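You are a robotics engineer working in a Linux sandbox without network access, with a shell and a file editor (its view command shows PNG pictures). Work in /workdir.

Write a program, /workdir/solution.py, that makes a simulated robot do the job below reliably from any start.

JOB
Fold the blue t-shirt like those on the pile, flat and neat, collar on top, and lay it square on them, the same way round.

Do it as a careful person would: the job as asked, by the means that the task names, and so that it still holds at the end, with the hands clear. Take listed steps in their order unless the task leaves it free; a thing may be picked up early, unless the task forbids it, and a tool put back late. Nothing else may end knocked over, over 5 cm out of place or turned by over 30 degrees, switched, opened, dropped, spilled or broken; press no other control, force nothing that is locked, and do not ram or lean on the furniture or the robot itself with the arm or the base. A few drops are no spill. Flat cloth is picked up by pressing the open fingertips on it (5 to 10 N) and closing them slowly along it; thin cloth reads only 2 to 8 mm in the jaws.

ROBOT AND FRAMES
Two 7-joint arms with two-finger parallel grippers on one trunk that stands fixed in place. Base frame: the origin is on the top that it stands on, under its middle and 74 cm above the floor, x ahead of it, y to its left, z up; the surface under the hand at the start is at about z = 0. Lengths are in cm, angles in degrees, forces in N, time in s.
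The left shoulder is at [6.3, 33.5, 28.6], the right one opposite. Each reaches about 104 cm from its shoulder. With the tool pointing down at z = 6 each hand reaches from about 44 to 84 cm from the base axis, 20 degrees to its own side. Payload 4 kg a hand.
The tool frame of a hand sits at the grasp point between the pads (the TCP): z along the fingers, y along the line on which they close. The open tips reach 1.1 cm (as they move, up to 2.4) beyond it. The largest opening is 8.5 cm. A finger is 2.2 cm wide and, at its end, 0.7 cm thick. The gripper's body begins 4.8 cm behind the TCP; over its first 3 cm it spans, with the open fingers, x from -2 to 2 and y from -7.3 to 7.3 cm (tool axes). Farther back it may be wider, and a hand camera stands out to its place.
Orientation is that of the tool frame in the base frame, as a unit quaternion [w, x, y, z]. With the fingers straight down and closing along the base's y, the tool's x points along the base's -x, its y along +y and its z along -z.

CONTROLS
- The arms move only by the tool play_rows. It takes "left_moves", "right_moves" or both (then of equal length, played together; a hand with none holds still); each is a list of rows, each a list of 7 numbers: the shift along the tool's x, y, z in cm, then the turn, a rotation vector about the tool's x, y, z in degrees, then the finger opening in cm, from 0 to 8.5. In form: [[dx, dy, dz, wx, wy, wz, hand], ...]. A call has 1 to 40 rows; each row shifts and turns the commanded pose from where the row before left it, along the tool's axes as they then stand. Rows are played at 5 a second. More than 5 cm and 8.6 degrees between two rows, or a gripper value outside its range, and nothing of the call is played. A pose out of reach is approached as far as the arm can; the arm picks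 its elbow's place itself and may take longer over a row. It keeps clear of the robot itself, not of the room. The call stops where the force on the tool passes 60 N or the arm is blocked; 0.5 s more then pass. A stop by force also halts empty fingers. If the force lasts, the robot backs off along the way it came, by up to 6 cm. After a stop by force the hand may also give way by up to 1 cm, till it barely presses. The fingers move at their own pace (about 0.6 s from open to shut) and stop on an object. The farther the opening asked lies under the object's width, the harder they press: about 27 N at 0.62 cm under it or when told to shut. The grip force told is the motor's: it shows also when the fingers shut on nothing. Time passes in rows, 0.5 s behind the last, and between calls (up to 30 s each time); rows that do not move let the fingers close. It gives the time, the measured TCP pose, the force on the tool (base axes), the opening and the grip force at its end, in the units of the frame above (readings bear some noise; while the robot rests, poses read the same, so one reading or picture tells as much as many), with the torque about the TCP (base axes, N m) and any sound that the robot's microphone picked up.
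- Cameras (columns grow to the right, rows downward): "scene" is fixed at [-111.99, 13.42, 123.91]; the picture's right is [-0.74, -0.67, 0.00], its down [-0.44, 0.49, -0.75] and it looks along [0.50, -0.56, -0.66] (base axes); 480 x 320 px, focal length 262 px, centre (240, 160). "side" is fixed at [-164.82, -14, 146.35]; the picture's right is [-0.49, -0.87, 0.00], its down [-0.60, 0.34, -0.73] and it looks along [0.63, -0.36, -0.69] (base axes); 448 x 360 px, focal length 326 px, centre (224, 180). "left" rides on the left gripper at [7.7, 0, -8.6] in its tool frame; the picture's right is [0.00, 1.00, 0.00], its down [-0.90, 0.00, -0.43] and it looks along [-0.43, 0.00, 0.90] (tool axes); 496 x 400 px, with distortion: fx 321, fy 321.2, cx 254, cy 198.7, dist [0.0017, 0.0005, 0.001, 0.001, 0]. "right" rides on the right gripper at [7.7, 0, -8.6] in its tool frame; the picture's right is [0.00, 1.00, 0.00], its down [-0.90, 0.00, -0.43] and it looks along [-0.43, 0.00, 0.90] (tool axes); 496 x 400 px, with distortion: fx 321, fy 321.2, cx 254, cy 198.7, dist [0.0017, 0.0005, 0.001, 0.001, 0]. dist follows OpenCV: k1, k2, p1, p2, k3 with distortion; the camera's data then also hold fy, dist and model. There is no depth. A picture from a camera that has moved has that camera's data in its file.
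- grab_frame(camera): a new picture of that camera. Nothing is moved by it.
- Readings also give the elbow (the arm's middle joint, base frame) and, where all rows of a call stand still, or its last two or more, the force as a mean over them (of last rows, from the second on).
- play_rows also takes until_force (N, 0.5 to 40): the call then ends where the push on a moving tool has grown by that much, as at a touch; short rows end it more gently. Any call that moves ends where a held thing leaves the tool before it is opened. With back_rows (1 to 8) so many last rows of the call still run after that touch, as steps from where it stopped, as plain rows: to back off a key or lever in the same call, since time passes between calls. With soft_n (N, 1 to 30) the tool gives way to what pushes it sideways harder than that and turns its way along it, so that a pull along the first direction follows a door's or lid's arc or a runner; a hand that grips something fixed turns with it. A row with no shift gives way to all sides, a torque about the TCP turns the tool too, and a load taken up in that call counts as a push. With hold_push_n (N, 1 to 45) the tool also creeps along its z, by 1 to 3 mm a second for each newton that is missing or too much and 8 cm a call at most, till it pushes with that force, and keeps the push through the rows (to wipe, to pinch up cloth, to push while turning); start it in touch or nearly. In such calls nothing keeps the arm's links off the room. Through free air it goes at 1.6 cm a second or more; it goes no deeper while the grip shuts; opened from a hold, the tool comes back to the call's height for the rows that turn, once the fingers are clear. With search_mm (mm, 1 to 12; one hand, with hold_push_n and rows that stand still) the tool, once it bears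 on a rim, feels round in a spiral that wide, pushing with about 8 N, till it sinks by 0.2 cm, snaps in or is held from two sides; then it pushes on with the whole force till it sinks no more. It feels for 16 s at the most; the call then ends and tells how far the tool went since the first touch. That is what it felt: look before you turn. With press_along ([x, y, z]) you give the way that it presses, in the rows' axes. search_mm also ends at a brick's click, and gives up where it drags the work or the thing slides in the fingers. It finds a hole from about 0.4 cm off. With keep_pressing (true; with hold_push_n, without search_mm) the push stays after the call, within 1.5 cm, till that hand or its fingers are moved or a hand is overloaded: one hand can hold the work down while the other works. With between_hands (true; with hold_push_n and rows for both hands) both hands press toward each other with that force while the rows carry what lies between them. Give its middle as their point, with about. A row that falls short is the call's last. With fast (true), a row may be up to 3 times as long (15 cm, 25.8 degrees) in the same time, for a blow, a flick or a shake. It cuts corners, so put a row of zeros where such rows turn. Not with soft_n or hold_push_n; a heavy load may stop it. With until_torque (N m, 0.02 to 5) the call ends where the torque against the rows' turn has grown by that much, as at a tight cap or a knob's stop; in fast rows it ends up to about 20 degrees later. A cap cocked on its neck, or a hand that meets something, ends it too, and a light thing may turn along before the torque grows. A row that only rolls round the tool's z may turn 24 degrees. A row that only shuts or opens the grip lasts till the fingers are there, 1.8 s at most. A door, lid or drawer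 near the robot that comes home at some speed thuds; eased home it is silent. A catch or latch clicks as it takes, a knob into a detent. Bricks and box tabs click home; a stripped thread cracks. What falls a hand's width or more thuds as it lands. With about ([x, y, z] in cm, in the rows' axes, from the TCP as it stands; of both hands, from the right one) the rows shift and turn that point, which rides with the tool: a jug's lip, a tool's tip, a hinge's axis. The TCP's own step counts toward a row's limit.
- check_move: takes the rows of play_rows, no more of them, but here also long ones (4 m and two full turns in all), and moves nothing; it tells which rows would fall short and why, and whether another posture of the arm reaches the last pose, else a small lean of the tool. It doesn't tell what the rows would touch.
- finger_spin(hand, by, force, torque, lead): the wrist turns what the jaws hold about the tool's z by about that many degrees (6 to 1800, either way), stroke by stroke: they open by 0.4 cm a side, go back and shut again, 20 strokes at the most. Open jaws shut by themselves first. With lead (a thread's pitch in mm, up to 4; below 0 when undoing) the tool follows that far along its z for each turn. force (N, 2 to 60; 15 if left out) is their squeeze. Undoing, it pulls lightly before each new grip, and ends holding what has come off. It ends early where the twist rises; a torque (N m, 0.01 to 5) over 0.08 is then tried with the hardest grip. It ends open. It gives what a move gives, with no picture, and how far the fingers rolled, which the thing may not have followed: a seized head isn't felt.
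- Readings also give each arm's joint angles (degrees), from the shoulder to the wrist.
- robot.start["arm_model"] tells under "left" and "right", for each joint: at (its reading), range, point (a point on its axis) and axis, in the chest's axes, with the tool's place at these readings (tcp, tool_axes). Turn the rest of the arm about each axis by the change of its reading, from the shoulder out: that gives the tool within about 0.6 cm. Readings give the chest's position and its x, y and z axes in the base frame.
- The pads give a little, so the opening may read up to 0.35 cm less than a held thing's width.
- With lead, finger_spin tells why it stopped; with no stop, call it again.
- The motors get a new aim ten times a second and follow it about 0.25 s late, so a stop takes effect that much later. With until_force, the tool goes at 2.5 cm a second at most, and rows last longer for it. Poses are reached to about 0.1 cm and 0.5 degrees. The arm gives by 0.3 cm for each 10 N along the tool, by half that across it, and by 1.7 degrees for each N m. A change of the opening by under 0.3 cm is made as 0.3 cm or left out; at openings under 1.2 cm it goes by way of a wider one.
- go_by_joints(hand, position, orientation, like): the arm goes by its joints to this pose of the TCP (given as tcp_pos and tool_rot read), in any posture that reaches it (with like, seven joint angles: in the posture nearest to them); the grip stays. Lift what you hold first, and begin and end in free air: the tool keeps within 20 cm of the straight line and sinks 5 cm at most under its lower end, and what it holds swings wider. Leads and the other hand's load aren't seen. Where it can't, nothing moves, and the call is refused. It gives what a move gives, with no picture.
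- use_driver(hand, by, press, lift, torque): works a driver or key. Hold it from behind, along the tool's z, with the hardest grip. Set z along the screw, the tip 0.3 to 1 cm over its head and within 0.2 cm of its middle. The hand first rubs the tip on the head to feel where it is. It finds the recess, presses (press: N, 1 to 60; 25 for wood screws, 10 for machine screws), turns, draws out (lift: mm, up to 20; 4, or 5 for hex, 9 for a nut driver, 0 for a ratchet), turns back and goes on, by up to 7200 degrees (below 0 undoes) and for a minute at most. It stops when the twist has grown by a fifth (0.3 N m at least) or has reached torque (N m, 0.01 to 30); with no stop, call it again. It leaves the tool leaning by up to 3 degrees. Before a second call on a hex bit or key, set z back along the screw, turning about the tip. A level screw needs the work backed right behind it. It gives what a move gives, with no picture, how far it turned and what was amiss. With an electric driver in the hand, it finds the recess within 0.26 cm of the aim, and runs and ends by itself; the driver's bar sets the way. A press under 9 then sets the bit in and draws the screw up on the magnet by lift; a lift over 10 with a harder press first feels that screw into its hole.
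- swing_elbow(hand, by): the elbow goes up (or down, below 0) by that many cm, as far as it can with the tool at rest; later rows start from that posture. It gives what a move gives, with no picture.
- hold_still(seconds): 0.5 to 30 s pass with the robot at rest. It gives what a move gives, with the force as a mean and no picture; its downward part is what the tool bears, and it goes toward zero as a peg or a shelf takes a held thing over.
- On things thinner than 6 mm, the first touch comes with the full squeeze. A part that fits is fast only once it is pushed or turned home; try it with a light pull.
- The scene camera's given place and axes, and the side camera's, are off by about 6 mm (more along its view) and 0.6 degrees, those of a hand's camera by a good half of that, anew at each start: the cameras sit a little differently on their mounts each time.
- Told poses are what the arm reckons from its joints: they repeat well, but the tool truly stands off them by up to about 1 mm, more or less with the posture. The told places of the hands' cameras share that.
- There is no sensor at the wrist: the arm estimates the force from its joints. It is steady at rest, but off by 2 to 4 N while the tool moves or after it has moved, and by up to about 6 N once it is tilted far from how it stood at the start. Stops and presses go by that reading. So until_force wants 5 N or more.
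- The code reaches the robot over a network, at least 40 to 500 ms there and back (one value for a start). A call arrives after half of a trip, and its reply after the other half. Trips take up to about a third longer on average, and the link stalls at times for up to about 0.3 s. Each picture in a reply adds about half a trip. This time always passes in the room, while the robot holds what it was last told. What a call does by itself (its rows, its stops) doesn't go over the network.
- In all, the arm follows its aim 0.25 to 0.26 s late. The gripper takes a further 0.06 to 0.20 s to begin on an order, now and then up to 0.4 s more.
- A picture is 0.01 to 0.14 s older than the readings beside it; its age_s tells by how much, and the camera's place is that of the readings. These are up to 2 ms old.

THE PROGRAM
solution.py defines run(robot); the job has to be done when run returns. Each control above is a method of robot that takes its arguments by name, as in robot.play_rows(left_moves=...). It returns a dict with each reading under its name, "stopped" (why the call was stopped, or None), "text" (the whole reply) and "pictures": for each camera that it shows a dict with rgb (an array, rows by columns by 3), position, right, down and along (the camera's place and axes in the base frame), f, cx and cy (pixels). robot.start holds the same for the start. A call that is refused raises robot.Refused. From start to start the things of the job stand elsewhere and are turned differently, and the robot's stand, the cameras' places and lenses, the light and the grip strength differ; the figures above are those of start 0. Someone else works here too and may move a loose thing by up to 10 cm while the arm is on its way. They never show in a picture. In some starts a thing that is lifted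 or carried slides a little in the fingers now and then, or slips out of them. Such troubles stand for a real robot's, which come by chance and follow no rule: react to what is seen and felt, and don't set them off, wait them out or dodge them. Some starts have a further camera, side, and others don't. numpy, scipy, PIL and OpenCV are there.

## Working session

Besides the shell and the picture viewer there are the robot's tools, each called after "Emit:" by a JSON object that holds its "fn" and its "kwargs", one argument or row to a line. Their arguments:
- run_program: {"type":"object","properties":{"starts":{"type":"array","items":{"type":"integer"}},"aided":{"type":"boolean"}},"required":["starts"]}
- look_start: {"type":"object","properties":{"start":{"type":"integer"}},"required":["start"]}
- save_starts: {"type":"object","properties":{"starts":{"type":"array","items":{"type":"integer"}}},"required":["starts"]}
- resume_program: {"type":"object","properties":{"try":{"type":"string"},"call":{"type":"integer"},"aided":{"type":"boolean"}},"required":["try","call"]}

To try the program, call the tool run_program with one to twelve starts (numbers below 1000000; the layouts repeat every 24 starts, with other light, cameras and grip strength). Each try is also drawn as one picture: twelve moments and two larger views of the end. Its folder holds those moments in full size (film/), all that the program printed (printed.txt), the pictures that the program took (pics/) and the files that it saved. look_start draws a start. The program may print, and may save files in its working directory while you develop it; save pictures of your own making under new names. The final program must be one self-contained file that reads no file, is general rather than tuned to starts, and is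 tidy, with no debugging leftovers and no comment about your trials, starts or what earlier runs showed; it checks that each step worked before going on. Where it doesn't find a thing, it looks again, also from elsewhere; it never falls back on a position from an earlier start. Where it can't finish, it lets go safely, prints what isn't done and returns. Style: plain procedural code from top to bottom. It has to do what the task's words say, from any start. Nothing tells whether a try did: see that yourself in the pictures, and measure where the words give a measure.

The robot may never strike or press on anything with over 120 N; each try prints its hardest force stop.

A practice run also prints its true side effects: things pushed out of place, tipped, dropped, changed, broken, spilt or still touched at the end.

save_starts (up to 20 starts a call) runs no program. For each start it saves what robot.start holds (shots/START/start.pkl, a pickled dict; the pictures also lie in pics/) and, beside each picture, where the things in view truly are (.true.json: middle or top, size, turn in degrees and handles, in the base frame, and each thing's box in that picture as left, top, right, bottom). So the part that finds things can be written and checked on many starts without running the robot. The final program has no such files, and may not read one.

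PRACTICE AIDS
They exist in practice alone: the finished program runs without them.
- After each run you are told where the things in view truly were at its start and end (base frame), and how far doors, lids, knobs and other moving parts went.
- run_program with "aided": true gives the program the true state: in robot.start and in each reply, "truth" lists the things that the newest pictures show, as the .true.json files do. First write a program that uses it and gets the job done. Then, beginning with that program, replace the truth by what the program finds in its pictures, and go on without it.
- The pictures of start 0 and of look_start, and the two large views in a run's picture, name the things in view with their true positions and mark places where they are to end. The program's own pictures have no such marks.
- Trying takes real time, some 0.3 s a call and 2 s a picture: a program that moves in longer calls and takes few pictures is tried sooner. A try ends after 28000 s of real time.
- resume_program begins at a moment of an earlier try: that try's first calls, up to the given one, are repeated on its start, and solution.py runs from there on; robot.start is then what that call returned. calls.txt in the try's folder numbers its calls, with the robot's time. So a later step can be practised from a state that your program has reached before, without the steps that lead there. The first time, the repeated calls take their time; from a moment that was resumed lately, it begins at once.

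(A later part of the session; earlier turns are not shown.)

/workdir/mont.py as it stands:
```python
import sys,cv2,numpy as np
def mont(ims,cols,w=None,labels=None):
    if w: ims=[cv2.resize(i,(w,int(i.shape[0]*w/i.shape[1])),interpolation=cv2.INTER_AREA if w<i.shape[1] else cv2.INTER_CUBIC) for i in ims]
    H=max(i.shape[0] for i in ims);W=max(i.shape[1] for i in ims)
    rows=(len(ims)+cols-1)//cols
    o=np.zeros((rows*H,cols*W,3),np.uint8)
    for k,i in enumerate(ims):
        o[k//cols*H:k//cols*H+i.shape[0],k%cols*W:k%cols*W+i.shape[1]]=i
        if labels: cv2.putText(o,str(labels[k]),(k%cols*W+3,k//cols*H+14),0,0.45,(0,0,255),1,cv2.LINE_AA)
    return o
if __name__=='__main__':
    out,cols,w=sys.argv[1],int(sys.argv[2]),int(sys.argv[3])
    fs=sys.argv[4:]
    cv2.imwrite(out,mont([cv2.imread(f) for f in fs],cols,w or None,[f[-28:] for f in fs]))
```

```bash
cd /workdir && cat job.py dbg.py var.py mk.sh res.py fl.py
```

```text
# ---------------------------------------------------------------- the job

def look(targets, height=52.0):
    """Bring hand cameras over points of the table and take their pictures."""
    goals = dict(state["pose"])
    for hand, xy in targets.items():
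        waits = other(hand) in targets and goals[other(hand)] is state["pose"][other(hand)]
        goals[hand] = view_pose(hand, xy, height, None, None if waits else goals[other(hand)])
    go({hand: goals[hand] for hand in targets}, 8.5)
    return [picture(hand) for hand in targets]


def locate_wall():
    cams = [prepared(hand, state["reply"]) for hand in HANDS]
    for shift, lean in ((8, 0), (6, 20), (0, 20)):
        state["wall"] = find_wall(cams)
        if state["wall"]:
            return cams
        travel({hand: [state["pose"][hand] + [-shift, 0, shift, lean, 0, 0]] for hand in HANDS})
        cams += [picture(hand) for hand in HANDS]
    raise Trouble("the wall behind the table was not found")


def pile_in(cams, near, half, top):
    view = top_view(cams, near, half, top - 0.8)
    shapes = [folded_shape(view, *found) for found in find_prints(view)]
    return min(filter(None, shapes), key=lambda shape: np.linalg.norm(shape["sun"] - near), default=None)


def on_pile(xy, margin):
    pile = state["pile"]
    offset = np.abs(local(pile["frame"], xy) - [0, pile["length"] / 2])
    return (offset < np.array([pile["width"], pile["length"]]) / 2 + margin).all(-1)


def unfolded_cloth(view):
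    """The pieces of blue cloth that lie on the table apart from the pile."""
    out = from_wall(view["xy"])
    return blobs(view["blue"] & ~on_pile(view["xy"], 2.0) & (out > 0) & (out < TABLE_DEPTH), 60)


def locate_pile(cams):
    """Search along the table for the pile, measure it from above and feel its height."""
    for left, right in ((-35, -75), (-10, -50), (15, -100)):
        cams += look({"left": spot(left, 36), "right": spot(right, 44)})
        found = find_prints(top_view(cams, spot(-45, 35), 85, 3.0))
        for frame, cloth in sorted(found, key=lambda item: item[1].sum()):
            close = look({"right": frame[0]}, 54.0)
            state["pile"] = pile_in(close, frame[0], 35, 3.0)
            if state["pile"]:
                anchor(place(state["pile"]["frame"], 0, state["pile"]["length"] / 2))  # dbg
                touch = level_pose("right", np.r_[state["pile"]["sun"], 12], [state["pose"]["right"][5]])
                go({"right": touch}, 0.0)
                play(steps_through({"right": [moved(touch, [0, 0, -11.5])]}, 0.5), until_force=6)
                state["top"] = state["pose"]["right"][2] - touch_height(touch)
                travel({"right": [touch]})
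                state["pile"] = pile_in(close, frame[0], 35, state["top"]) or state["pile"]
                show("pile", state["pile"], state["top"])  # dbg
                return cams + close
    raise Trouble("the pile was not found")


def corners_in(cams, near, half):
    view = top_view(cams, near, half, 0.2)
    return [corner for cloth in unfolded_cloth(view) for corner in square_corners(*outline(view, cloth))]


def locate_hem(cams):
    """The hem's two corners, each with the direction of the hem there."""
    view = top_view(cams, spot(-30, 35), 85, 2.0)
    pieces = unfolded_cloth(view)
    near = view["xy"][pieces[0]].mean(0) if pieces else spot(0, 35)
    for along, out, height in ((0, 3, 54), (-10, 8, 48), (10, 8, 48), (0, -8, 54)):
        cam = look({"left": near + spot(along, out) - spot(0, 0)}, height)
        corners = corners_in(cam, near, 45)
        show("corners", [(c["tip"], c["flaw"]) for c in corners])  # dbg
        pairs = [(a, b) for a in corners for b in corners if 24 < along_wall(a["tip"] - b["tip"])
                 and np.linalg.norm(b["tip"] - a["tip"]) < 52]
        if pairs:
            hem = dict(zip(HANDS, min(pairs, key=lambda pair: pair[0]["flaw"] + pair[1]["flaw"])))
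            for hand, corner in hem.items():
                across = hem[other(hand)]["tip"] - corner["tip"]
                corner["hem"] = max(corner["back"], corner["ahead"], key=lambda edge: edge @ across)
            return hem
    raise Trouble("the hem's corners were not found")


def holds(hand):
    return 0.1 < state["opening"][hand] < 1.8


def inside(corner):
    return corner["tip"] + 2.8 * (corner["back"] + corner["ahead"])


def take_hem(hem):
    """Look at both corners again from close by, and pinch them."""
    for _ in range(4):
        grasps = best_pair(*[ridge_poses(hand, inside(hem[hand]), hem[hand]["hem"], 25) for hand in HANDS])[0]
        show("grasps", [g[3:].round().tolist() for g in grasps.values()])  # dbg
        hover = {hand: view_pose(hand, inside(hem[hand]), 27.0, [grasps[hand][5]]) for hand in HANDS}
        go(hover, 8.5)
        shifts = {}
        for hand in HANDS:
            seen = corners_in([picture(hand)], hem[hand]["tip"], 25)
            shifts[hand] = min((c["tip"] - hem[hand]["tip"] for c in seen), key=np.linalg.norm, default=np.full(2, 99))
        show("shifts", [s.round(1).tolist() for s in shifts.values()])  # dbg
        if max(map(np.linalg.norm, shifts.values())) < 3:
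            grasps = {hand: moved(grasps[hand], np.r_[shifts[hand], 0]) for hand in HANDS}
            pinch(grasps)
            if all(map(holds, HANDS)):
                return grasps
            let_go()
        go({"right": view_pose("right", state["pile"]["sun"], 54.0)})
        hem = locate_hem([])
    raise Trouble("the hem was not picked up")


def easiest(hand, choice, beside=None, room=0.0):
    """The least strained of some poses with their costs, and its whole cost."""
    costs = strain(hand, choice[0], beside, room) + choice[1]
    return choice[0][costs.argmin()], costs.min()


def lay_place():
    """Where along the wall the shirt can be spread out and folded, clear of the pile and of the robot."""
    def cost(along):
        clash = sum(max(0.0, 31 - abs(along_wall(foot) - along)) ** 2
                    for foot in (np.zeros(2), *SHOULDER.values()) if from_wall(foot) < 50)
        for hand, x in (("left", 20), ("right", -20)):
            upright = np.r_[0, 0, 0, 0, 0, heading(spot(along + x, 44) - SHOULDER[hand][:2]) + 180]
            poses, leaning = loose(spot(along + x, 44, 29), upright, 0, LEVEL)
            clash += (strain(hand, poses) + 6 * leaning).min()
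        clash += ridge_pair(spot(along - 24, 18), spot(along - 21, 39), spot(0, 1) - spot(0, 0), 45)[1]
        clash += ridge_pair(spot(along - 11.5, 16), spot(along - 11.5, 39))[1]
        return clash + 0.3 * max(0.0, first + 42 - along) ** 2 + 0.15 * along

    first = along_wall(state["pile"]["sun"])
    return min(first + np.arange(24, 64, 2.0), key=cost)


def lay_face_down(grasps):
    """Hang the shirt out by its hem, lay its upper half on its face and the lower half on that."""
    centre = lay_place()
    show("centre", centre - along_wall(state["pile"]["sun"]))  # dbg

    def level(out, height, lean=0):
        return (spot(centre + V.span, out, height), spot(centre - V.span, out, height), lean * state["wall"][0])

    left, right = tips()
    middle = from_wall((left + right) / 2)
    carry(grasps, [(left + 5 * UP, right + 5 * UP, LEVEL), level(middle - 10, 30), level(22, 58), level(12, 70)], 5.0, loose)
    wait(0.6)
    film()  # dbg
    carry(grasps, [level(6, 65), level(7, 60), level(V.turn - 10, 37), level(V.turn, 29), level(V.turn - 4, 28),
                   level(V.end + 4, 5, -30), level(V.end, 1.5, -45)], 4.0, loose)
    let_go(sweep=V.sweep * state["wall"][0])
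    return spot(centre, 7), -state["wall"][0]


def overview(near, z):
    """Look down on a place with the right hand, the left one being out of the way."""
    aside = np.r_[spot(max(along_wall(near), along_wall(state["pile"]["sun"]) + 20) + 30, 24, 38), 0, 0, 0]
    aside[5] = heading(aside[:2] - SHOULDER["left"][:2]) + 180
    yaws = heading(state["wall"][0]) + np.array([-180, 0, 180, 360])
    go({"left": aside, "right": view_pose("right", near, 56.0, yaws, aside)}, 8.5)
    return top_view([picture("right")], near, 45, z)


def neck_middle(rim):
    """The x about which the line of shoulders and collar is most nearly symmetric."""
    marks = np.arange(-22, 22.1, 0.5)
    line = np.array([rim[np.abs(rim[:, 0] - x) < 0.4, 1].min(initial=40.0) for x in marks])
    shifts, arm = np.arange(-6, 6.1, 0.25), np.arange(2, 13, 0.5)
    flaws = [np.interp(x + arm, marks, line) - np.interp(x - arm, marks, line) for x in shifts]
    return shifts[np.argmin([np.abs(flaw - np.median(flaw / arm) * arm * 0.5).mean() for flaw in flaws])]


def side_edge(rim, side, top, bottom):
    x = side * rim[(side * rim[:, 0] > 7) & (rim[:, 1] > top) & (rim[:, 1] < bottom), 0]
    return np.median(x) if len(x) > 4 else None


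def end_edge(rim):
    return np.median(rim[(np.abs(rim[:, 0]) < 10) & (rim[:, 1] > 25), 1])


def back_frame(frame):
    """The frame at the collar of the shirt that lies on its face, its rim in that frame, and the view."""
    view = overview(place(frame, 0, 20), 0.6)
    cloth = min(unfolded_cloth(view), key=lambda piece: np.linalg.norm(view["xy"][piece].mean(0) - place(frame, 0, 20)))
    rim, real = outline(view, cloth)
    rim = rim[real & ~on_pile(rim, 2.5)]
    for _ in range(2):
        flat = local(frame, rim)
        length = end_edge(flat)
        left, right = (side_edge(flat, side, length - 7, length - 2) for side in (1, -1))
        neck = place(frame, neck_middle(flat), collar_height(flat[:, 0], flat[:, 1] - 18) + 18)
        frame = neck, unit(place(frame, (left - right) / 2, length) - neck)
    show("shirt", frame, length, left, right)  # dbg
    return frame, local(frame, rim), local(frame, view["xy"][cv2.erode(cloth.astype(np.uint8), disc(2.6)) > 0])


def take_fold(left, right, gap=4.0, drift=LEVEL, surface=0.0):
    """Pinch a ridge along the line through two points of the cloth."""
    grasps = ridge_pair(left, right)[0]
    go({hand: moved(grasps[hand], [0, 0, 9 + surface]) for hand in HANDS}, gap)
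    pinch(grasps, gap, surface, {hand: drift for hand in HANDS})
    return grasps


def fold_side_over(frame, rim, inner):
    """Turn the right side, with its sleeve, over onto the back."""
    line, length = -V.half, end_edge(rim)
    inward = -left_of(frame[1])
    sleeve = inner[np.argmin(inner[:, 0] + 0.35 * np.abs(inner[:, 1] - 12) + 9 * (inner[:, 1] > 20))]
    ends = sleeve, np.array([2.6 - side_edge(rim, -1, length - 7, length - 2), length - 3.2])
    show("flap", [e.round(1).tolist() for e in ends])  # dbg
    grasps = ridge_pair(*[place(frame, *end) for end in ends], frame[1], 45)[0]
    go({hand: moved(grasps[hand], [0, 0, 9]) for hand in HANDS}, 4.0)
    pinch(grasps, 4.0, 0.0, {hand: 2 * inward for hand in HANDS})

    def turned(angle, lean):
        radii = [line - x - 2 - 0.4 * angle / 180 for x, _ in ends]
        return (*[place(frame, line - r * np.cos(np.radians(angle)), y, 0.3 + angle / 140 + 0.8 * r * np.sin(np.radians(angle)))
                  for r, (_, y) in zip(radii, ends)], lean * inward)

    carry(grasps, [turned(angle, lean) for angle, lean in ((25, 0), (60, -10), (90, -20), (120, -35), (150, -50), (180, -55))], 2.5, supple)
    let_go(sweep=V.sweep * inward)


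def take_side(frame, rim):
    length = end_edge(rim)
    rows = 9.5, length - 3.5
    edges = [side_edge(rim, -1, y - 2, y + 2) for y in rows]
    far = side_edge(rim, 1, length - 7, length - 2)
    show("side", edges, far, length)  # dbg
    gap = V.gap
    grasps = take_fold(*[place(frame, V.inset - x, y) for x, y in zip(edges, rows)], gap, -gap / 2 * left_of(frame[1]))
    return grasps, rows, [V.inset + gap / 2 - x for x in edges]


def turn_over(frame, rim):
    """Lift the folded side, draw the shirt along and turn it onto its other side's flap."""
    grasps, rows, held = take_side(frame, rim)
    inward = -left_of(frame[1])
    shift = along_wall(state["pile"]["sun"]) + V.park - V.half - along_wall(place(frame, V.half, 20))
    hinge = V.half + shift

    def at(share, across, height, lean=0):
        radii = [V.half - x for x in held]
        return (*[place(frame, hinge + share * r + across, y, height * r + 1) for r, y in zip(radii, rows)], lean * inward)

    first = [place(frame, x + 1, y, 4) for x, y in zip(held, rows)]
    carry(grasps, [(*first, LEVEL), at(0, held[0] - hinge + 8, 0.7), at(0, -V.lead, 0.86), at(0, -3, 0.95, -10), at(0.2, 0, 0.85, -20),
                   at(0.85, -0.5, 0.17, -50), at(1, -0.5, 0.02, -55)], 3.5)
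    let_go(sweep=V.sweep * inward)
    return place(frame, hinge + V.half, 0), frame[1]


def roll_onto_pile(frame, rim):
    pile, top = state["pile"], state["top"]
    length = end_edge(rim)
    grasps, rows, held = take_side(frame, rim)
    radii = [V.half - x for x in held]
    inward = -left_of(pile["frame"][1])
    down = (pile["length"] - length) / 2
    offset = next(x for x in np.arange(0, 30, 0.25)
                  if np.linalg.norm(place(pile["frame"], x - V.half + 2, rows[0] + down, top + 25) - SHOULDER["left"]) < REACH - 2)
    hinge = offset - V.half
    show("offset", offset)  # dbg

    def here(x, height):
        return *[place(frame, x, y, height) for y in rows], LEVEL

    def there(share, across, height, more, lean=0):
        return (*[place(pile["frame"], hinge + share * r + across, y + down, top + height * r + more)
                  for r, y in zip(radii, rows)], lean * inward)

    carry(grasps, [here(held[0] + 1.5, 4), here(V.half - 6, 20), here(V.half + 4, 40), here(V.half, 50),
                   here(local(frame, place(pile["frame"], hinge + 22, 0))[0], 51), there(0, 22, 1, 23)], 5.0)
    film("scene", "side")  # dbg
    carry(grasps, [there(0, 19, 1, 19), there(0, 9.5, 1, 9.5), there(0, 2, 1, 1), there(0, 2, 1, -1.5, -10), there(0.25, 0, 0.75, 1, -20),
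                   there(0.85, -0.5, 0.17, 1, -50), there(1, -0.5, 0.02, 1, -55)], 3.0)
    let_go(sweep=V.sweep * inward)
    return offset


def front_frame(near, z):
    view = overview(near, z)
    prints = sorted(find_prints(view), key=lambda found: np.linalg.norm(found[0][0] - near))
    if not prints or np.linalg.norm(prints[0][0][0] - near) > 20:
        raise Trouble("the shirt's print was not found")
    frame, (rim, real) = prints[0][0], outline(view, prints[0][1])
    rim = rim[real & ~on_pile(rim, 1.5)]
    frame = place(frame, 0, -18.0), frame[1]
    show("shirt", frame)  # dbg
    return frame, local(frame, rim)


def lay_on_pile(frame, rim):
    pile, top = state["pile"], state["top"]
    length = end_edge(rim)
    left, right = (side_edge(rim, side, 10, length - 4) or 14.0 for side in (1, -1))
    show("package", length, left, right, [side_edge(rim, s, a, b) for a, b in ((8, 14), (length - 9, length - 3)) for s in (1, -1)])  # dbg
    frame = (place(frame, (left - right) / 2, 0), frame[1])
    way = 1 if V.finish == "b" else -1
    row, half = (length - 3.6 if way > 0 else 7.5), V.hold
    hang = (row if way > 0 else length - row) - 3
    down = (pile["length"] - length) / 2
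    turn = wrap(heading(pile["frame"][1]) - heading(frame[1]))
    goal = row + down - 3 * way

    def here(y, height):
        return place(frame, half, y, height), place(frame, -half, y, height), LEVEL

    def there(y, height, lean=0):
        return (place(pile["frame"], half + 0.2, y, height), place(pile["frame"], -half - 0.2, y, height),
                -way * lean * pile["frame"][1])

    far = there(goal, top + 1.5) if way > 0 else there(goal + hang, top + hang)
    choices, endings = [], []
    for hand, start, stop in zip(HANDS, here(row, 0), far):
        poses, costs = ridge_poses(hand, start, left_of(frame[1]))
        ends = [easiest(hand, hinged(stop, grasp, turn, LEVEL)) for grasp in poses]
        choices.append((poses, costs + (1 if way > 0 else 0.1) * np.array([cost for _, cost in ends])))
        endings.append(np.array([pose for pose, _ in ends]))
    grasps, cost = best_pair(*choices, clashes(*endings))
    show("final grasps", cost, [g[3:].round().tolist() for g in grasps.values()])  # dbg
    go({hand: moved(grasps[hand], [0, 0, 9]) for hand in HANDS}, 6.0)
    pinch(grasps, 6.0, 0.0, {hand: -3 * way * frame[1] for hand in HANDS})
    start = goal - way * (hang + V.drag)
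    carry(grasps, [here(row - 4.5 * way, 4), here(row - 15 * way, 17), here(max(row - hang * way, 12), hang + 3),
                   here(max(row - hang * way, 12), hang + 9), there(start, top + hang + 4)], 4.0, hinged if way > 0 else supple)
    film("scene", "side")  # dbg
    carry(grasps, [there(start, top + hang), there(start + 5 * way, top + hang - 5), there(goal - 4 * way - V.drag * way, top + 6, 10),
                   there(goal - way, top + 3, 15), there(goal, top + 1.3, 15)], 3.0, hinged if way > 0 else supple)
    let_go(gap=4.0)


def stroke(places, shift):
    """Press the open fingertips on the shirt, at a place for each hand, and slide it over the pile."""
    pile, top = state["pile"], state["top"]
    choices = {hand: ridge_poses(hand, xy + shift / 2, left_of(pile["frame"][1])) for hand, xy in places.items()}
    poses = best_pair(*choices.values())[0] if len(places) == 2 else {hand: c[0][0] for hand, c in choices.items()}
    low = {hand: np.r_[pose[:2] - shift / 2, top + touch_height(pose) - 1.25 * np.cos(np.radians(np.linalg.norm(pose[3:5]))), pose[3:]]
           for hand, pose in poses.items()}
    go({hand: moved(pose, [0, 0, 9]) for hand, pose in low.items()}, 8.5)
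    travel({hand: [moved(pose, [0, 0, 2]), moved(pose, [0, 0, V.press])] for hand, pose in low.items()}, None, 3.0)
    travel({hand: [moved(pose, np.r_[shift, V.press])] for hand, pose in low.items()}, None, 1.2)
    travel({hand: [moved(pose, np.r_[shift, 9])] for hand, pose in low.items()})


def slide_home(offset):
    frame = state["pile"]["frame"]
    right = left_of(frame[1])
    if V.slide == 1:
        stroke({"right": place(frame, offset - 9, 18)}, offset * right)
    elif V.slide == 2:
        for done, share, y in ((0, 0.35, 27), (0, 0.7, 11), (0.35, 0.65, 27), (0.7, 0.3, 11)):
            stroke({"right": place(frame, offset * (1 - done) - 9, y)}, offset * share * right)
    else:
        stroke({"left": place(frame, offset + 7, 12), "right": place(frame, offset - 8, 25)}, offset * right)


@guarded  # dbg
def run(robot):
    pick_variant(robot)  # dbg
    state.update(robot=robot, pose={}, opening={}, white={}, grip={hand: 8.5 for hand in HANDS})
    note(robot.start)
    cams = locate_pile(locate_wall())
    truth_table(robot)  # dbg
    frame = lay_face_down(take_hem(locate_hem(cams)))
    frame, rim, inner = back_frame(frame)
    fold_side_over(frame, rim, inner)
    view = overview(place(frame, 0, 20), 0.8)
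    rim, real = outline(view, min(unfolded_cloth(view), key=lambda piece: np.linalg.norm(view["xy"][piece].mean(0) - place(frame, 0, 20))))
    rim = local(frame, rim[real])
    show("shirt", frame)  # dbg
    middle = place(state["pile"]["frame"], 0, 18)
    if V.finish == "roll":
        offset = roll_onto_pile(frame, rim)
        overview(middle, 5)
        show("end", offset)  # dbg
        slide_home(offset)
    else:
        frame = turn_over(frame, rim)
        lay_on_pile(*front_frame(place(frame, 0, 18), 1.0))
    overview(middle, 5)
    show("end", 0)  # dbg
    film("scene", "side")  # dbg


import time, builtins, traceback, sys
LOGF = [None]
def print(*a, **k):
    if os.environ.get('FAKE'): return builtins.print(*a)
    if LOGF[0] is None: LOGF[0] = open('log.txt', 'w')
    builtins.print(*a, file=LOGF[0], flush=True)
def guarded(f):
    def g(robot):
        try: f(robot)
        except Exception as e:
            print(traceback.format_exc()); builtins.print('EXC', repr(e)[:150])
    return g
T0 = time.time()
TB = {}
def table(ang, D, pile):
    n = direction(ang); t = left_of(n)
    TB.update(n=n, t=t, D=D, u0=np.array(pile[:2]) @ t, ang=ang); state['wall'] = (n, D)
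def T(u, w, z=None):
    p = TB['t'] * (u + TB['u0']) + TB['n'] * (TB['D'] - w)
    return p if z is None else np.r_[p, z]
def UW(p):
    p = np.array(p, float)
    if not TB: return p[:3].round(1).tolist()
    return np.r_[p[:2] @ TB['t'] - TB['u0'], TB['D'] - p[:2] @ TB['n'], p[2:3]].round(1).tolist()
def log(tag):
    r = state['reply']
    print(f"[{time.time()-T0:.0f}s t={r.get('t')}] {tag}", r['stopped'] or '', *[f"{h[0]}:{UW(r[h+'_tcp_pos'])} {state['pose'][h][3:].round().astype(int).tolist()} Fz{r[h+'_ft_force'][2]} o{r[h+'_opening']}" for h in HANDS], *[f'{k}: {v}' for k, v in r.items() if 'reach' in k or 'sound' in k or 'short' in k or 'clear' in k], flush=True)
    print('      J', *[f"{np.round(r[h+'_joint angles']).astype(int).tolist()} dE{np.linalg.norm(arm_joints(h,state['pose'][h][None])[0][0]-r[h+'_elbow']):.0f} c{strain(h,state['pose'][h][None],state['pose'][other(h)])[0]:.0f}" for h in HANDS])
def log_truth(r):
    for t in r.get('truth', []):
        if t['name'] == 'blue t-shirt':
            s = f"   own {[UW(c) for c in t['own_corners']]} neck {UW(t['neck'])} open {t['lies_open']} top {t['top_z']}"
            if s != state.get('tr'): print(s); state['tr'] = s
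def begin(robot):
    state.update(robot=robot, pose={}, opening={}, grip={}, white={})
    note(robot.start)
    state['grip'] = {h: (0.0 if state['opening'][h] < 1.5 else min(8.5, state['opening'][h])) for h in HANDS}
def snap(*cams):
    for c in cams:
        try: picture(c)
        except state['robot'].Refused: pass
def hold(s):
    note(state['robot'].hold_still(seconds=s)); log('hold')

def log_plan(ways, choices):
    for h in choices:
        c = [strain(h, p[None], q)[0] for p, q in zip(ways[h], ways[other(h)])]
        if max(c) > 8 or VERBOSE: print('   plan', h, np.round(c).astype(int).tolist(), 'worst', UW(ways[h][int(np.argmax(c))]), ways[h][int(np.argmax(c))][3:].round())
VERBOSE = False

import pickle, os
NK = [0]
def keep(cam):
    NK[0] += 1
    pickle.dump((cam, dict(state['pose']), state.get('wall')), open(f'cam{NK[0]:02d}.pkl', 'wb'))
    print('   cam', NK[0])
def truth_table(robot):
    tr = robot.start.get('truth')
    if not tr: return
    pile = max((t for t in tr if t['name'].startswith('folded')), key=lambda t: t['centre'][2], default=None)
    if pile: print('   true pile', UW(pile['centre']), pile['yaw'] + 90 - TB['ang'])
def anchor(xy):
    w = state['wall']; table(heading(w[0]), w[1], xy); state['wall'] = w
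    print('   R', UW(SHOULDER['right']), 'pole', UW([0, 0]), 'L', UW(SHOULDER['left']))
def film(*cams):
    for c in cams or ('scene',):
        try: log_truth(state['robot'].grab_frame(camera=c))
        except state['robot'].Refused: pass
def show(tag, *xs):
    def f(x):
        if isinstance(x, dict): return {k: f(v) for k, v in x.items() if k not in ('cloth', 'view')}
        if isinstance(x, tuple) and len(x) == 2 and np.shape(x[0]) == np.shape(x[1]) == (2,): return ('F', UW(x[0]), round(float(wrap(heading(-x[1]) - heading(state['wall'][0]))), 1))
        if isinstance(x, (list, tuple)): return [f(v) for v in x]
        if isinstance(x, np.ndarray): return UW(x) if x.ndim == 1 else x.round(1).tolist()
        return round(float(x), 2) if isinstance(x, (float, np.floating)) else x
    print('   *', tag, *[f(x) for x in xs], flush=True)
# var.py "defaults" 29:"half=2" 30:"..."  -> opt.py, solution.py
import sys,pickle,os,numpy as np
D=eval('dict(%s)'%sys.argv[1]);T={}
for a in sys.argv[2:]:
    s,v=a.split(':',1);p=pickle.load(open(f'shots/{s}/start.pkl','rb'))['pictures']['scene']['position']
    T[tuple(np.round(p,1).tolist())]=eval('dict(%s)'%v)
open('opt.py','w').write(f'''
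class V: pass
def pick_variant(robot):
    d = dict({D!r}); d.update({T!r}.get(tuple(np.round(robot.start['pictures']['scene']['position'], 1).tolist()), {{}}))
    for k, v in d.items(): setattr(V, k, v)
    print('variant', d, os.getcwd())
''')
os.system('./mk.sh opt.py job.py')
#!/bin/bash
cat core.py motion.py dbg.py "$@" > solution.py && python3 -c "import ast;ast.parse(open('solution.py').read())"
# res.py RUN [cols] which... : rectified hand pictures of all starts of a run; which = indices into the run's cam list (negative from the end) or tags
import sys,glob,os,re;from util import *
runs=sorted(glob.glob(f'runs/{sys.argv[1]}_start*'),key=lambda r:int(r.split('start')[1]));cols=int(sys.argv[2]);ims=[];names=[]
only=os.environ.get('S')
for r in runs:
    s=int(r.split('start')[1])
    if only and str(s) not in only.split(','): continue
    log=open(r+'/log.txt').read();fs=sorted(glob.glob(r+'/cam*.pkl'))
    for w in sys.argv[3:]:
        if w.lstrip('-').isdigit(): f=fs[int(w)-(int(w)>0)];kind='pile'
        else:
            tag,i=w.split(':');m=[x for x in re.finditer(r'\* '+tag,log)]
            try: f=fs[int(re.findall(r'cam (\d+)',log[:m[int(i)].start()])[-1])-1]
            except IndexError: f=fs[-1]
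            kind='T' if tag=='shirt' else 'pile'
        cam=pickle.load(open(f,'rb'))[0];L=LAY[s%24];c=np.array(L['pile']['centre']);fr=tframe(s);o=fr(0,0,0)[:2];t=fr(1,0,0)[:2]-o;n=fr(0,1,0)[:2]-o;wc=(c[:2]-o)@n
        if kind=='T': k=float(os.environ.get('K',4.5));im=tortho(cam,s,0.6,0,82,-3,62,k)
        else:
            k=float(os.environ.get('K',7));im=tortho(cam,s,5.5,-22,26,wc-24,wc+25,k,False);a=L['pile']['yaw']
            P=[c[:2]+x*14.3*np.array([np.cos(np.radians(a)),np.sin(np.radians(a))])+y*18.6*np.array([-np.sin(np.radians(a)),np.cos(np.radians(a))]) for x,y in((1,1),(1,-1),(-1,-1),(-1,1))]
            cv2.polylines(im,[np.array([[(26-(p-o)@t)*k,((p-o)@n-wc+24)*k] for p in P]).round().astype(np.int32)],True,(0,255,0))
        ims.append(im);names.append(f'{s} {os.path.basename(f)[3:5]}')
cv2.imwrite('v/a.png',mont(ims,cols,None,names))
# fl.py RUN cols kinds idx... : scene/side pictures (idx-th of that kind) of all starts
import sys,glob,os;from util import *
runs=sorted(glob.glob(f'runs/{sys.argv[1]}_start*'),key=lambda r:int(r.split('start')[1]));cols=int(sys.argv[2]);ims=[];names=[];only=os.environ.get('S')
U,Wc,Z,R=eval(os.environ.get('AT','30,30,30,55'));W=int(os.environ.get('W',320))
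for r in runs:
    s=int(r.split('start')[1])
    if only and str(s) not in only.split(','): continue
    for w in sys.argv[3:]:
        kind,i=w.split(':');fs=[f for f in sorted(glob.glob(f'{r}/pics/*_{kind}.png')) if '/000_' not in f]
        try: f=fs[int(i)]
        except IndexError: continue
        c=loadpic(f);im=np.ascontiguousarray(c['rgb'][...,::-1])
        if 'dist' not in c:
            uv,z=proj(c,tframe(s)(U,Wc,Z));k=W/(2*c['f']*R/z)
            im=cv2.warpAffine(im,np.array([[k,0,W/2-k*uv[0]],[0,k,W/2-k*uv[1]]]),(W,W),flags=cv2.INTER_CUBIC)
        else: im=cv2.resize(im[:,48:448],(W,W))
        ims.append(im);names.append(f'{s} {os.path.basename(f)[:-4]}')
cv2.imwrite('v/a.png',mont(ims,cols,None,names))
```

```bash
cd /workdir && sed -n 58,120p motion.py; python3 res.py 023 4 shirt:0; for s in 1 19; do echo == $s; grep -v '^      J' runs/023_start$s/log.txt | tail -40 | cut -c1-230; done
```

```text
def wrist_angles(hand, poses):
    """The arm's bearing, how far the wrist bends, and how far it and its last joint are twisted."""
    elbow, wrist, axes, _ = arm_joints(hand, poses)
    out = wrist - SHOULDER[hand]
    forearm, side = units(wrist - elbow), units(np.cross(UP, out))
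    local = np.stack([np.cross(side, forearm), side, forearm], 1) @ axes
    bend = np.degrees(np.arccos(np.clip(local[:, 2, 2], -1, 1)))
    swing = np.degrees(np.arctan2(local[:, 1, 2], local[:, 0, 2]))
    swing = np.where(np.abs(swing) > 110, wrap(swing + 180), swing) * np.minimum(bend / 30, 1)
    twist = np.degrees(np.arctan2(local[:, 0, 1] - local[:, 1, 0], -local[:, 0, 0] - local[:, 1, 1]))
    bearing = np.degrees(np.arctan2(out[:, 1], out[:, 0]))
    rough = 180 + bearing - poses[:, 5]
    twist = rough + wrap(twist - rough)
    return bearing, bend, twist, twist - swing


def strain(hand, poses, beside=None, room=0.0):
    """How near each pose takes the arm to its limits, the wall, the table, the mast and the other arm."""
    def over(x):
        return np.maximum(x, 0) ** 2

    elbow, wrist, _, span = arm_joints(hand, poses)
    bearing, bend, twist, last_joint = wrist_angles(hand, poses)
    points = arm_points(hand, poses)
    cost = 0.3 * over(span - 68) + 6 * over(span - 72) + 4 * over(28.5 - span) + 0.3 * over(bend - 106)
    cost += over(19 - np.linalg.norm((wrist - SHOULDER[hand])[:, :2], axis=1))
    cost += 0.2 * over(np.maximum(np.abs(twist), np.abs(last_joint)) - 150) + 0.02 * over(np.abs(bearing) - 120)
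    cost += 3 * over(9 - from_wall(points[:, :-1]).min(1)) + 3 * over(6 - from_wall(points[:, -1]))
    cost += 0.15 * over(16 - from_wall(elbow))
    cost += 3 * over(np.minimum(poses[:, 2] + 3, 9) - points[:, -1, 2]) + over(12 - wrist[:, 2])
    cost += 2 * over(12.5 - np.linalg.norm(points[..., :2], axis=-1).min(1))
    cost += 2 * over(13 - cdist(points[:, -4:].reshape(-1, 3), SHOULDER[hand] + COLUMN).reshape(len(poses), -1).min(1))
    rival, girth = SHOULDER[other(hand)] + COLUMN, np.full(len(COLUMN), GIRTH[0])
    if beside is not None:
        rival, girth = np.vstack([rival, arm_points(other(hand), beside[None])[0]]), np.r_[girth, GIRTH + room]
    gaps = (cdist(points.reshape(-1, 3), rival) - girth).min(1).reshape(len(poses), -1) - GIRTH
    return cost + over(-gaps.min(1))


def grid(*ranges):
    return [a.ravel() for a in np.meshgrid(*[np.asarray(r, float) for r in ranges])]


def level_pose(hand, tip, yaws, beside=None, twist=0.0):
    """The least strained pose with both fingertips level at a point, with the wrist twisted about so far."""
    yaw, size = grid(yaws, np.arange(-55, 56, 2.5))
    poses = np.c_[np.zeros((len(yaw), 3)), (size * direction(yaw)).T, yaw]
    poses[:, :3] = tip - tip_of(poses)
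    cost = strain(hand, poses, beside) + 0.003 * size ** 2 + 0.0004 * (wrist_angles(hand, poses)[2] - twist) ** 2
    return poses[cost.argmin()]


def ridge_poses(hand, xy, line, slack=0):
    """Poses, with their costs, whose fingertips rest level on both sides of a line."""
    yaw, size, off = grid(heading(line) + np.arange(-360, 541, 180), np.arange(-54, 55, 9), np.unique(np.linspace(-slack, slack, 5)))
    yaw += off
    poses = np.c_[np.zeros((len(yaw), 3)), (size * direction(yaw)).T, yaw]
    poses[:, :3] = np.r_[xy[:2], 0] - tip_of(poses)
    costs = strain(hand, poses) + 0.003 * (size ** 2 + off ** 2) + 0.0002 * wrist_angles(hand, poses)[2] ** 2
    best = costs.argsort()[:30 if slack else 14]
    return poses[best], costs[best]

== 1
   * grasps [[0.0, 0.0, 36.0], [-28.0, 23.0, 140.0]]
[151s t=66.2] play  l:[59.9, 38.7, 16.7] [-12, -9, 36] Fz1.1 o8.53 r:[35.4, 50.2, 16.1] [2, -21, 140] Fz-1.5 o8.53
[157s t=69.6] elbow  l:[59.9, 38.7, 16.7] [-12, -9, 36] Fz1.1 o8.53 r:[35.4, 50.1, 16.2] [2, -21, 140] Fz-1.4 o8.53 right hand out of reach, approached as far as the arm can: row 1
[168s t=77.0] unwind  l:[59.9, 38.7, 16.7] [-12, -9, 36] Fz1.0 o8.53 r:[35.3, 50.1, 16.2] [2, -21, 140] Fz-1.0 o8.53
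   cam 12
   cam 13
   * shifts [[0.4, -0.3], [0.0, -0.3]]
[174s t=79.1] play  l:[58.7, 40.1, 12.8] [-8, -6, 36] Fz3.0 o3.97 r:[33.5, 49.5, 13.5] [-5, -11, 141] Fz-0.1 o4.03 right hand out of reach, approached as far as the arm can: row 2 (row 2: joint 4 at its end (1 is at the shoulder);
[176s t=80.2] wait  l:[58.7, 40.1, 12.8] [-8, -6, 36] Fz3.1 o3.97 r:[33.5, 49.5, 13.5] [-5, -11, 141] Fz-0.1 o4.03
[178s t=82.2] play  l:[59.3, 39.2, 23.2] [-8, -6, 36] Fz1.6 o2.96 r:[34.5, 49.0, 23.8] [-5, -10, 141] Fz-0.3 o3.04
[183s t=85.7] play  l:[59.3, 39.2, 23.2] [-8, -6, 36] Fz1.5 o2.96 r:[1.5, 52.2, 43.8] [14, -4, 165] Fz0.9 o3.04
[187s t=89.2] elbow  l:[59.3, 39.2, 23.2] [-8, -6, 36] Fz1.6 o2.96 r:[1.5, 52.1, 43.8] [14, -4, 165] Fz-0.4 o3.04 right hand out of reach, approached as far as the arm can: row 1
[190s t=90.7] play  l:[60.4, 33.0, 43.8] [-13, -7, 30] Fz0.3 o8.53 r:[1.6, 52.1, 43.8] [14, -4, 165] Fz-0.4 o3.04
   cam 14
   * corners [[[22.9, 31.3], 2.37], [[60.3, 42.2], 0.25]]
   * grasps [[-0.0, 0.0, 126.0], [-7.0, 6.0, 136.0]]
[199s t=96.0] play  l:[61.1, 46.1, 16.8] [8, -12, 125] Fz0.7 o8.53 r:[29.3, 34.0, 17.2] [7, -7, 137] Fz-0.3 o8.53
[206s t=101.9] unwind  l:[61.1, 46.1, 16.8] [8, -12, 125] Fz0.7 o8.53 r:[29.2, 34.1, 17.2] [7, -7, 137] Fz-0.6 o8.53
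   cam 15
   cam 16
   * shifts [[-0.2, 0.3], [99, 99]]
[217s t=105.3] play  l:[61.1, 46.1, 16.8] [8, -12, 125] Fz0.8 o8.53 r:[1.6, 52.1, 43.9] [15, -4, 165] Fz0.8 o8.53
[228s t=108.7] elbow  l:[61.1, 46.1, 16.8] [8, -12, 125] Fz0.7 o8.53 r:[1.6, 52.0, 43.8] [15, -4, 165] Fz-0.9 o8.53 right hand out of reach, approached as far as the arm can: row 1
[233s t=110.5] play  l:[62.7, 40.9, 43.8] [7, -13, 120] Fz0.9 o8.53 r:[1.6, 52.1, 43.8] [15, -4, 165] Fz-0.8 o8.53
   cam 17
   * corners [[[60.6, 42.5], 0.2], [[47.4, 60.8], 1.56]]
[239s t=112.7] play  l:[52.7, 45.8, 37.8] [8, -13, 120] Fz1.4 o8.53 r:[1.6, 52.0, 43.8] [15, -4, 165] Fz-0.9 o8.53
   cam 18
   * corners [[[24.8, 50.1], 0.32], [[60.6, 42.5], 0.31], [[47.7, 60.6], 1.32]]
Traceback (most recent call last):
  File "solution.py", line 705, in g
    try: f(robot)
         ~^^^^^^^
  File "solution.py", line 1153, in run
    frame = lay_face_down(take_hem(locate_hem(cams)))
                          ~~~~~~~~^^^^^^^^^^^^^^^^^^
  File "solution.py", line 896, in take_hem
    raise Trouble("the hem was not picked up")
<run_path>.Trouble: the hem was not picked up

== 19
[50s t=18.2] play  l:[56.8, 45.7, 16.7] [1, -15, 92] Fz-1.7 o8.51 r:[27.7, 51.4, 17.3] [10, -2, 171] Fz0.1 o8.51
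   cam 5
   cam 6
   * shifts [[-0.2, 0.4], [0.2, 0.8]]
[120s t=22.4] play  l:[53.9, 48.7, 2.8] [1, -18, 92] Fz2.6 o0.28 r:[24.9, 48.2, 2.6] [0, 0, 171] Fz7.1 o0.76
[135s t=23.7] wait  l:[53.9, 48.7, 2.8] [1, -18, 92] Fz2.5 o0.28 r:[24.9, 48.2, 2.6] [0, 0, 171] Fz7.1 o0.76
   * centre 48.0
   plan left [0, 0, 0, 0, 1, 0, 0, 0, 0, 28, 32] worst [69.3, 13.5, 71.2] [60.  0. 92.]
[259s t=31.4] play  l:[68.6, 20.0, 63.2] [22, -15, 91] Fz-1.2 o0.28 r:[28.7, 20.6, 62.5] [37, 0, 170] Fz-0.8 o0.37
[270s t=32.5] elbow  l:[68.6, 20.0, 63.2] [22, -15, 91] Fz-0.2 o0.28 r:[28.7, 20.7, 62.6] [37, 0, 170] Fz-0.9 o0.37 left hand out of reach, approached as far as the arm can: row 1
[292s t=34.1] play  l:[69.3, 13.4, 71.2] [60, 0, 91] Fz-1.3 o0.28 r:[29.4, 13.4, 71.1] [60, 0, 170] Fz0.5 o0.37
[305s t=35.4] wait  l:[69.3, 13.5, 71.2] [60, 0, 91] Fz-1.2 o0.28 r:[29.3, 13.4, 71.2] [60, 0, 170] Fz0.6 o0.37
   own [[25.4, 11.7, 71.8], [69.9, 10.9, 68.4], [74.6, 9.7, 17.7], [23.5, 6.7, 17.8]] neck [47.7, 9.7, 6.6] open 0.12 top 72.6
[346s t=39.5] play  l:[68.7, 13.4, 57.4] [30, 0, 92] Fz-1.3 o0.28 r:[28.7, 13.3, 57.5] [30, 0, 171] Fz0.2 o0.37
[354s t=40.5] elbow  l:[68.7, 13.4, 57.4] [30, 0, 92] Fz-1.4 o0.28 r:[28.7, 13.3, 57.5] [30, 0, 171] Fz0.2 o0.37 left hand out of reach, approached as far as the arm can: row 1
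[423s t=46.0] play  l:[67.8, 16.0, 4.0] [0, 0, 91] Fz-0.1 o0.28 r:[28.0, 16.2, 3.8] [0, 0, 170] Fz0.9 o0.39
[456s t=49.4] play  l:[67.7, 12.0, 14.2] [0, 0, 91] Fz0.3 o2.97 r:[28.0, 12.1, 14.0] [0, 0, 170] Fz0.5 o2.99
[460s t=53.4] play stopped in row 6 (left hand): the arm was blocked (upper arm on something outside); the commanded pose is now the measured one l:[76.8, 23.3, 36.1] [1, 1, 116] Fz0.4 o8.51 r:[47.1, 31.2, 43.6] [11, 10, 221] Fz0.
Traceback (most recent call last):
  File "solution.py", line 705, in g
    try: f(robot)
         ~^^^^^^^
  File "solution.py", line 1154, in run
    frame, rim, inner = back_frame(frame)
                        ~~~~~~~~~~^^^^^^^
  File "solution.py", line 970, in back_frame
    view = overview(place(frame, 0, 20), 0.6)
  File "solution.py", line 946, in overview
    go({"left": aside, "right": view_pose("right", near, 56.0, yaws, aside)}, 8.5)
    ~~^^^^^^^^^^^^^^^^^^^^^^^^^^^^^^^^^^^^^^^^^^^^^^^^^^^^^^^^^^^^^^^^^^^^^^^^^^^^
  File "solution.py", line 507, in go
    travel(plan(choices), None if gap is None else {hand: gap for hand in goals}, 10.0)
    ~~~~~~^^^^^^^^^^^^^^^^^^^^^^^^^^^^^^^^^^^^^^^^^^^^^^^^^^^^^^^^^^^^^^^^^^^^^^^^^^^^^
  File "solution.py", line 559, in travel
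    play({hand: np.array(poses)[part == number] for hand, poses in steps.items()}, grips)
    ~~~~^^^^^^^^^^^^^^^^^^^^^^^^^^^^^^^^^^^^^^^^^^^^^^^^^^^^^^^^^^^^^^^^^^^^^^^^^^^^^^^^^
  File "solution.py", line 546, in play
    raise Trouble("a move was stopped: %s" % reply["stopped"])
<run_path>.Trouble: a move was stopped: stopped in row 6 (left hand): the arm was blocked (upper arm on something outside); the commanded pose is now the measured one
```

View /workdir/v/a.png

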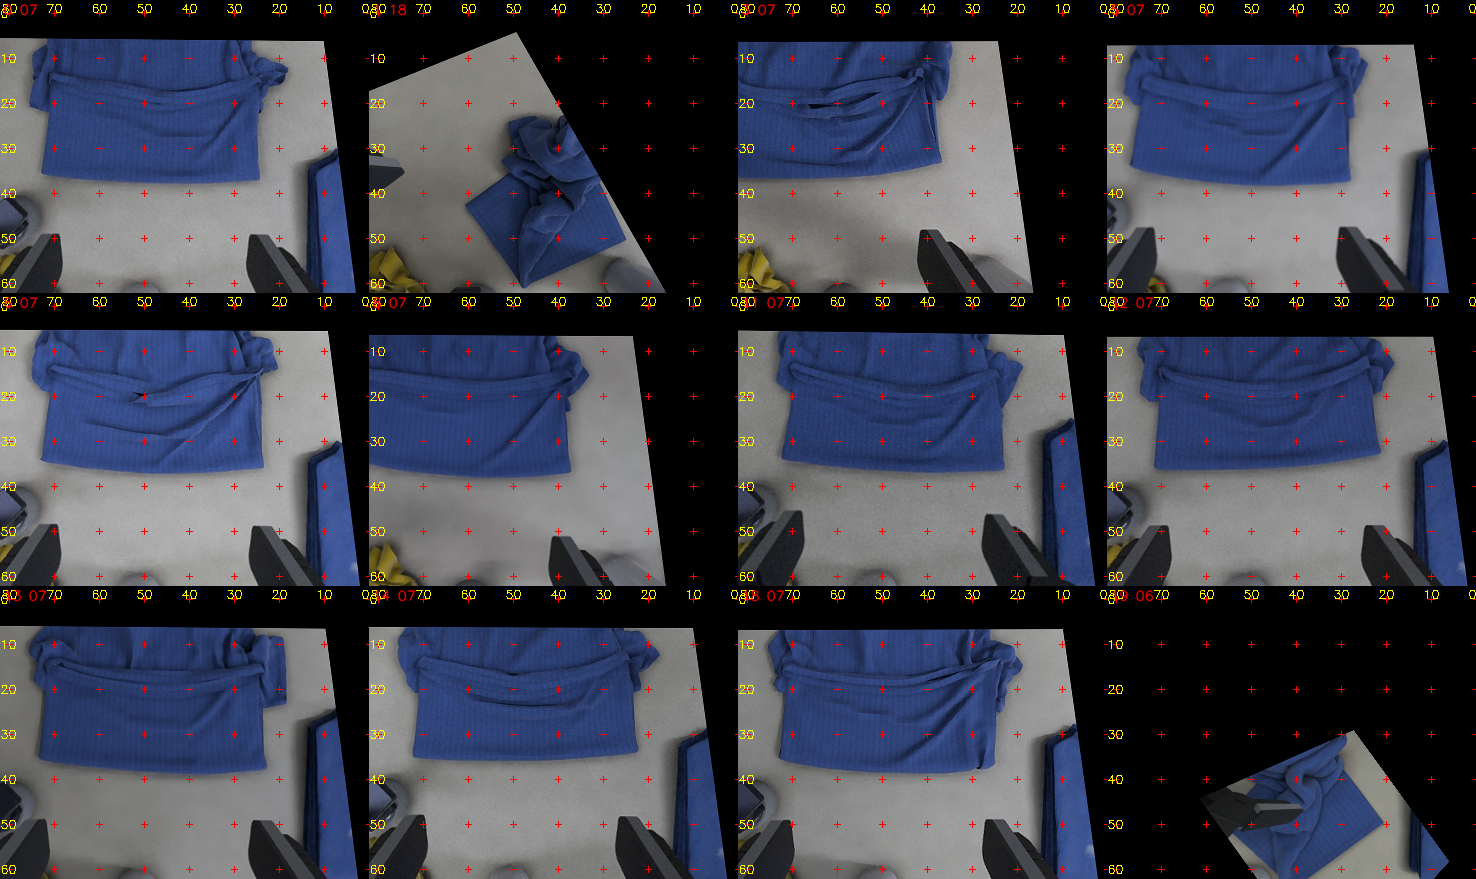

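```bash
cd /workdir && ls runs/023_start0 runs/023_start0/film runs/023_start0/pics; grep -v '^      J' runs/023_start0/log.txt | tail -32 | cut -c1-200; cat util.py
```

```text
runs/023_start0:
calls.txt
cam01.pkl
cam02.pkl
cam03.pkl
cam04.pkl
cam05.pkl
cam06.pkl
cam07.pkl
film
film.png
log.txt
pics
printed.txt
solution.py

runs/023_start0/film:
00_0s.png
01_7s.png
02_7s.png
03_12s.png
04_18s.png
05_30s.png
06_30s.png
07_33s.png
08_42s.png
09_48s.png
10_48s.png
11_48s.png

runs/023_start0/pics:
000_left.json
000_left.png
000_right.json
000_right.png
000_scene.json
000_scene.png
000_side.json
000_side.png
002_left.json
002_left.png
003_right.json
003_right.png
005_right.json
005_right.png
012_left.json
012_left.png
015_left.json
015_left.png
016_right.json
016_right.png
023_scene.json
023_scene.png
030_right.json
030_right.png
   * corners [[[40.1, 61.5], 1.59], [[21.1, 45.3], 0.53], [[57.4, 47.7], 0.5]]
   * grasps [[1.0, -9.0, 97.0], [-0.0, 0.0, 175.0]]
[44s t=17.9] play  l:[57.6, 43.7, 16.8] [2, -15, 96] Fz0.3 o8.51 r:[28.1, 47.5, 17.2] [10, -1, 175] Fz-0.6 o8.51
   cam 5
   cam 6
   * shifts [[-0.3, 0.2], [-0.5, -0.0]]
[137s t=21.7] play  l:[54.0, 47.1, 2.8] [1, -9, 97] Fz4.5 o0.4 r:[25.4, 45.3, 2.7] [0, 0, 175] Fz5.7 o0.59
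[175s t=22.8] wait  l:[54.0, 47.1, 2.8] [1, -9, 97] Fz4.2 o0.4 r:[25.4, 45.3, 2.7] [0, 0, 175] Fz5.6 o0.59
   * centre 48.0
   plan left [0, 0, 0, 0, 0, 0, 0, 0, 1, 34, 39] worst [69.3, 13.4, 71.2] [60.  0. 94.]
[399s t=30.1] play  l:[68.8, 19.7, 63.0] [22, -15, 94] Fz-0.7 o0.36 r:[28.7, 20.4, 62.6] [37, 0, 172] Fz-1.5 o0.4
[435s t=31.9] play  l:[69.2, 13.4, 71.2] [60, 0, 94] Fz0.3 o0.36 r:[29.3, 13.5, 71.1] [60, 0, 172] Fz-3.1 o0.4
[464s t=33.1] wait  l:[69.2, 13.5, 71.2] [60, 0, 94] Fz0.4 o0.36 r:[29.3, 13.4, 71.1] [60, 0, 172] Fz-2.9 o0.4
   own [[25.1, 11.9, 71.4], [69.5, 10.3, 68.2], [74.6, 9.3, 17.5], [22.7, 5.4, 17.7]] neck [47.6, 9.0, 6.4] open 0.12 top 72.5
   plan left [10, 1, 1, 0, 0, 0, 0, 0, 0, 0, 0, 0, 0, 0, 0] worst [68.9, 7.8, 66.1] [60. 15. 94.]
[529s t=36.5] play  l:[68.7, 13.4, 57.4] [30, 0, 94] Fz1.0 o0.36 r:[28.6, 13.5, 57.4] [30, 0, 172] Fz-0.2 o0.4
[632s t=42.0] play  l:[67.7, 16.0, 3.9] [0, 0, 94] Fz0.7 o0.32 r:[27.8, 15.8, 3.9] [0, 0, 172] Fz2.5 o0.4
[665s t=44.6] play  l:[67.7, 12.0, 14.2] [0, 0, 93] Fz-0.9 o3.04 r:[27.8, 11.9, 14.1] [0, 0, 172] Fz-0.8 o3.01
[670s t=47.8] play  l:[77.8, 24.1, 37.9] [0, 0, 116] Fz1.1 o8.48 r:[47.7, 32.4, 45.8] [11, 11, 225] Fz-2.0 o8.51
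   cam 7
Traceback (most recent call last):
  File "solution.py", line 705, in g
    try: f(robot)
         ~^^^^^^^
  File "solution.py", line 1154, in run
    frame, rim, inner = back_frame(frame)
                        ~~~~~~~~~~^^^^^^^
  File "solution.py", line 978, in back_frame
    neck = place(frame, neck_middle(flat), collar_height(flat[:, 0], flat[:, 1] - 18) + 18)
                                           ~~~~~~~~~~~~~~~~~~~~~~~~~~~~~~~~~~~~~~~~~~~^~~~
TypeError: unsupported operand type(s) for +: 'NoneType' and 'int'

import numpy as np,cv2,pickle,json
from mont import mont
def proj(c,P):
    d=np.asarray(P,float)-np.asarray(c['position'])
    z=d@np.asarray(c['along']);x=d@np.asarray(c['right'])/z;y=d@np.asarray(c['down'])/z
    if 'dist' in c:
        k1,k2,p1,p2,k3=c['dist'];r=x*x+y*y;g=1+k1*r+k2*r*r+k3*r**3
        x,y=x*g+2*p1*x*y+p2*(r+2*x*x),y*g+p1*(r+2*y*y)+2*p2*x*y
    return np.stack([c['cx']+c['f']*x,c['cy']+c.get('fy',c['f'])*y],-1),z
def ortho(c,x0=-40,x1=100,y0=-100,y1=70,s=4,z=0):
    # rows: x from x1 down to x0; cols: y from y1 to y0
    X,Y=np.meshgrid(np.arange(x1,x0,-1/s),np.arange(y1,y0,-1/s),indexing='ij')
    uv,d=proj(c,np.stack([X,Y,np.full_like(X,z)],-1))
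    uv[d<1]=-1000
    uv=uv.astype(np.float32)
    return cv2.remap(np.ascontiguousarray(c['rgb'][...,::-1]),uv[...,0],uv[...,1],cv2.INTER_LINEAR)
def grid(im,x0=-40,x1=100,y0=-100,y1=70,s=4,step=20):
    for x in range(int(np.ceil(x0/step))*step,int(x1)+1,step):
        for y in range(int(np.ceil(y0/step))*step,int(y1)+1,step):
            cv2.drawMarker(im,(int((y1-y)*s),int((x1-x)*s)),(0,0,255),0,6)
        cv2.putText(im,str(x),(0,int((x1-x)*s)),0,.35,(0,255,255))
    for y in range(int(np.ceil(y0/step))*step,int(y1)+1,step): cv2.putText(im,str(y),(int((y1-y)*s),10),0,.35,(0,255,255))
    return im
def start(s): return pickle.load(open(f'/workdir/shots/{s}/start.pkl','rb'))
def loadpic(path):
    c=json.load(open(path[:-4]+'.json'));c['rgb']=cv2.imread(path)[...,::-1].copy();return c
LAY=pickle.load(open('/workdir/layouts.pkl','rb'))
def tframe(s):
    L=LAY[s%24];a=45 if L['a']>20 else 0;D=45 if a else 65
    n=np.array([np.cos(np.radians(a)),np.sin(np.radians(a)),0]);t=np.array([-n[1],n[0],0]);u0=np.array(L['pile']['centre'])@t
    return lambda u,w,z:(np.asarray(u)[...,None]+u0)*t+(D-np.asarray(w)[...,None])*n+[0,0,z]
def tortho(c,s,z=1,u0=-22,u1=90,w0=-3,w1=72,k=8,g=True):
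    U,W=np.meshgrid(np.arange(u1,u0,-1/k),np.arange(w0,w1,1/k))
    uv,d=proj(c,tframe(s)(U,W,z));uv[d<1]=-1000;uv=uv.astype(np.float32)
    im=cv2.remap(np.ascontiguousarray(c['rgb'][...,::-1]),uv[...,0],uv[...,1],cv2.INTER_CUBIC)
    if g:
        for u in range(int(np.ceil(u0/10))*10,int(u1)+1,10):
            cv2.putText(im,str(u),(int((u1-u)*k)-8,12),0,.4,(0,255,255))
            for w in range(int(np.ceil(w0/10))*10,int(w1),10): cv2.drawMarker(im,(int((u1-u)*k),int((w-w0)*k)),(0,0,255),0,6)
        for w in range(int(np.ceil(w0/10))*10,int(w1),10): cv2.putText(im,str(w),(0,int((w-w0)*k)+4),0,.4,(0,255,255))
    return im
```

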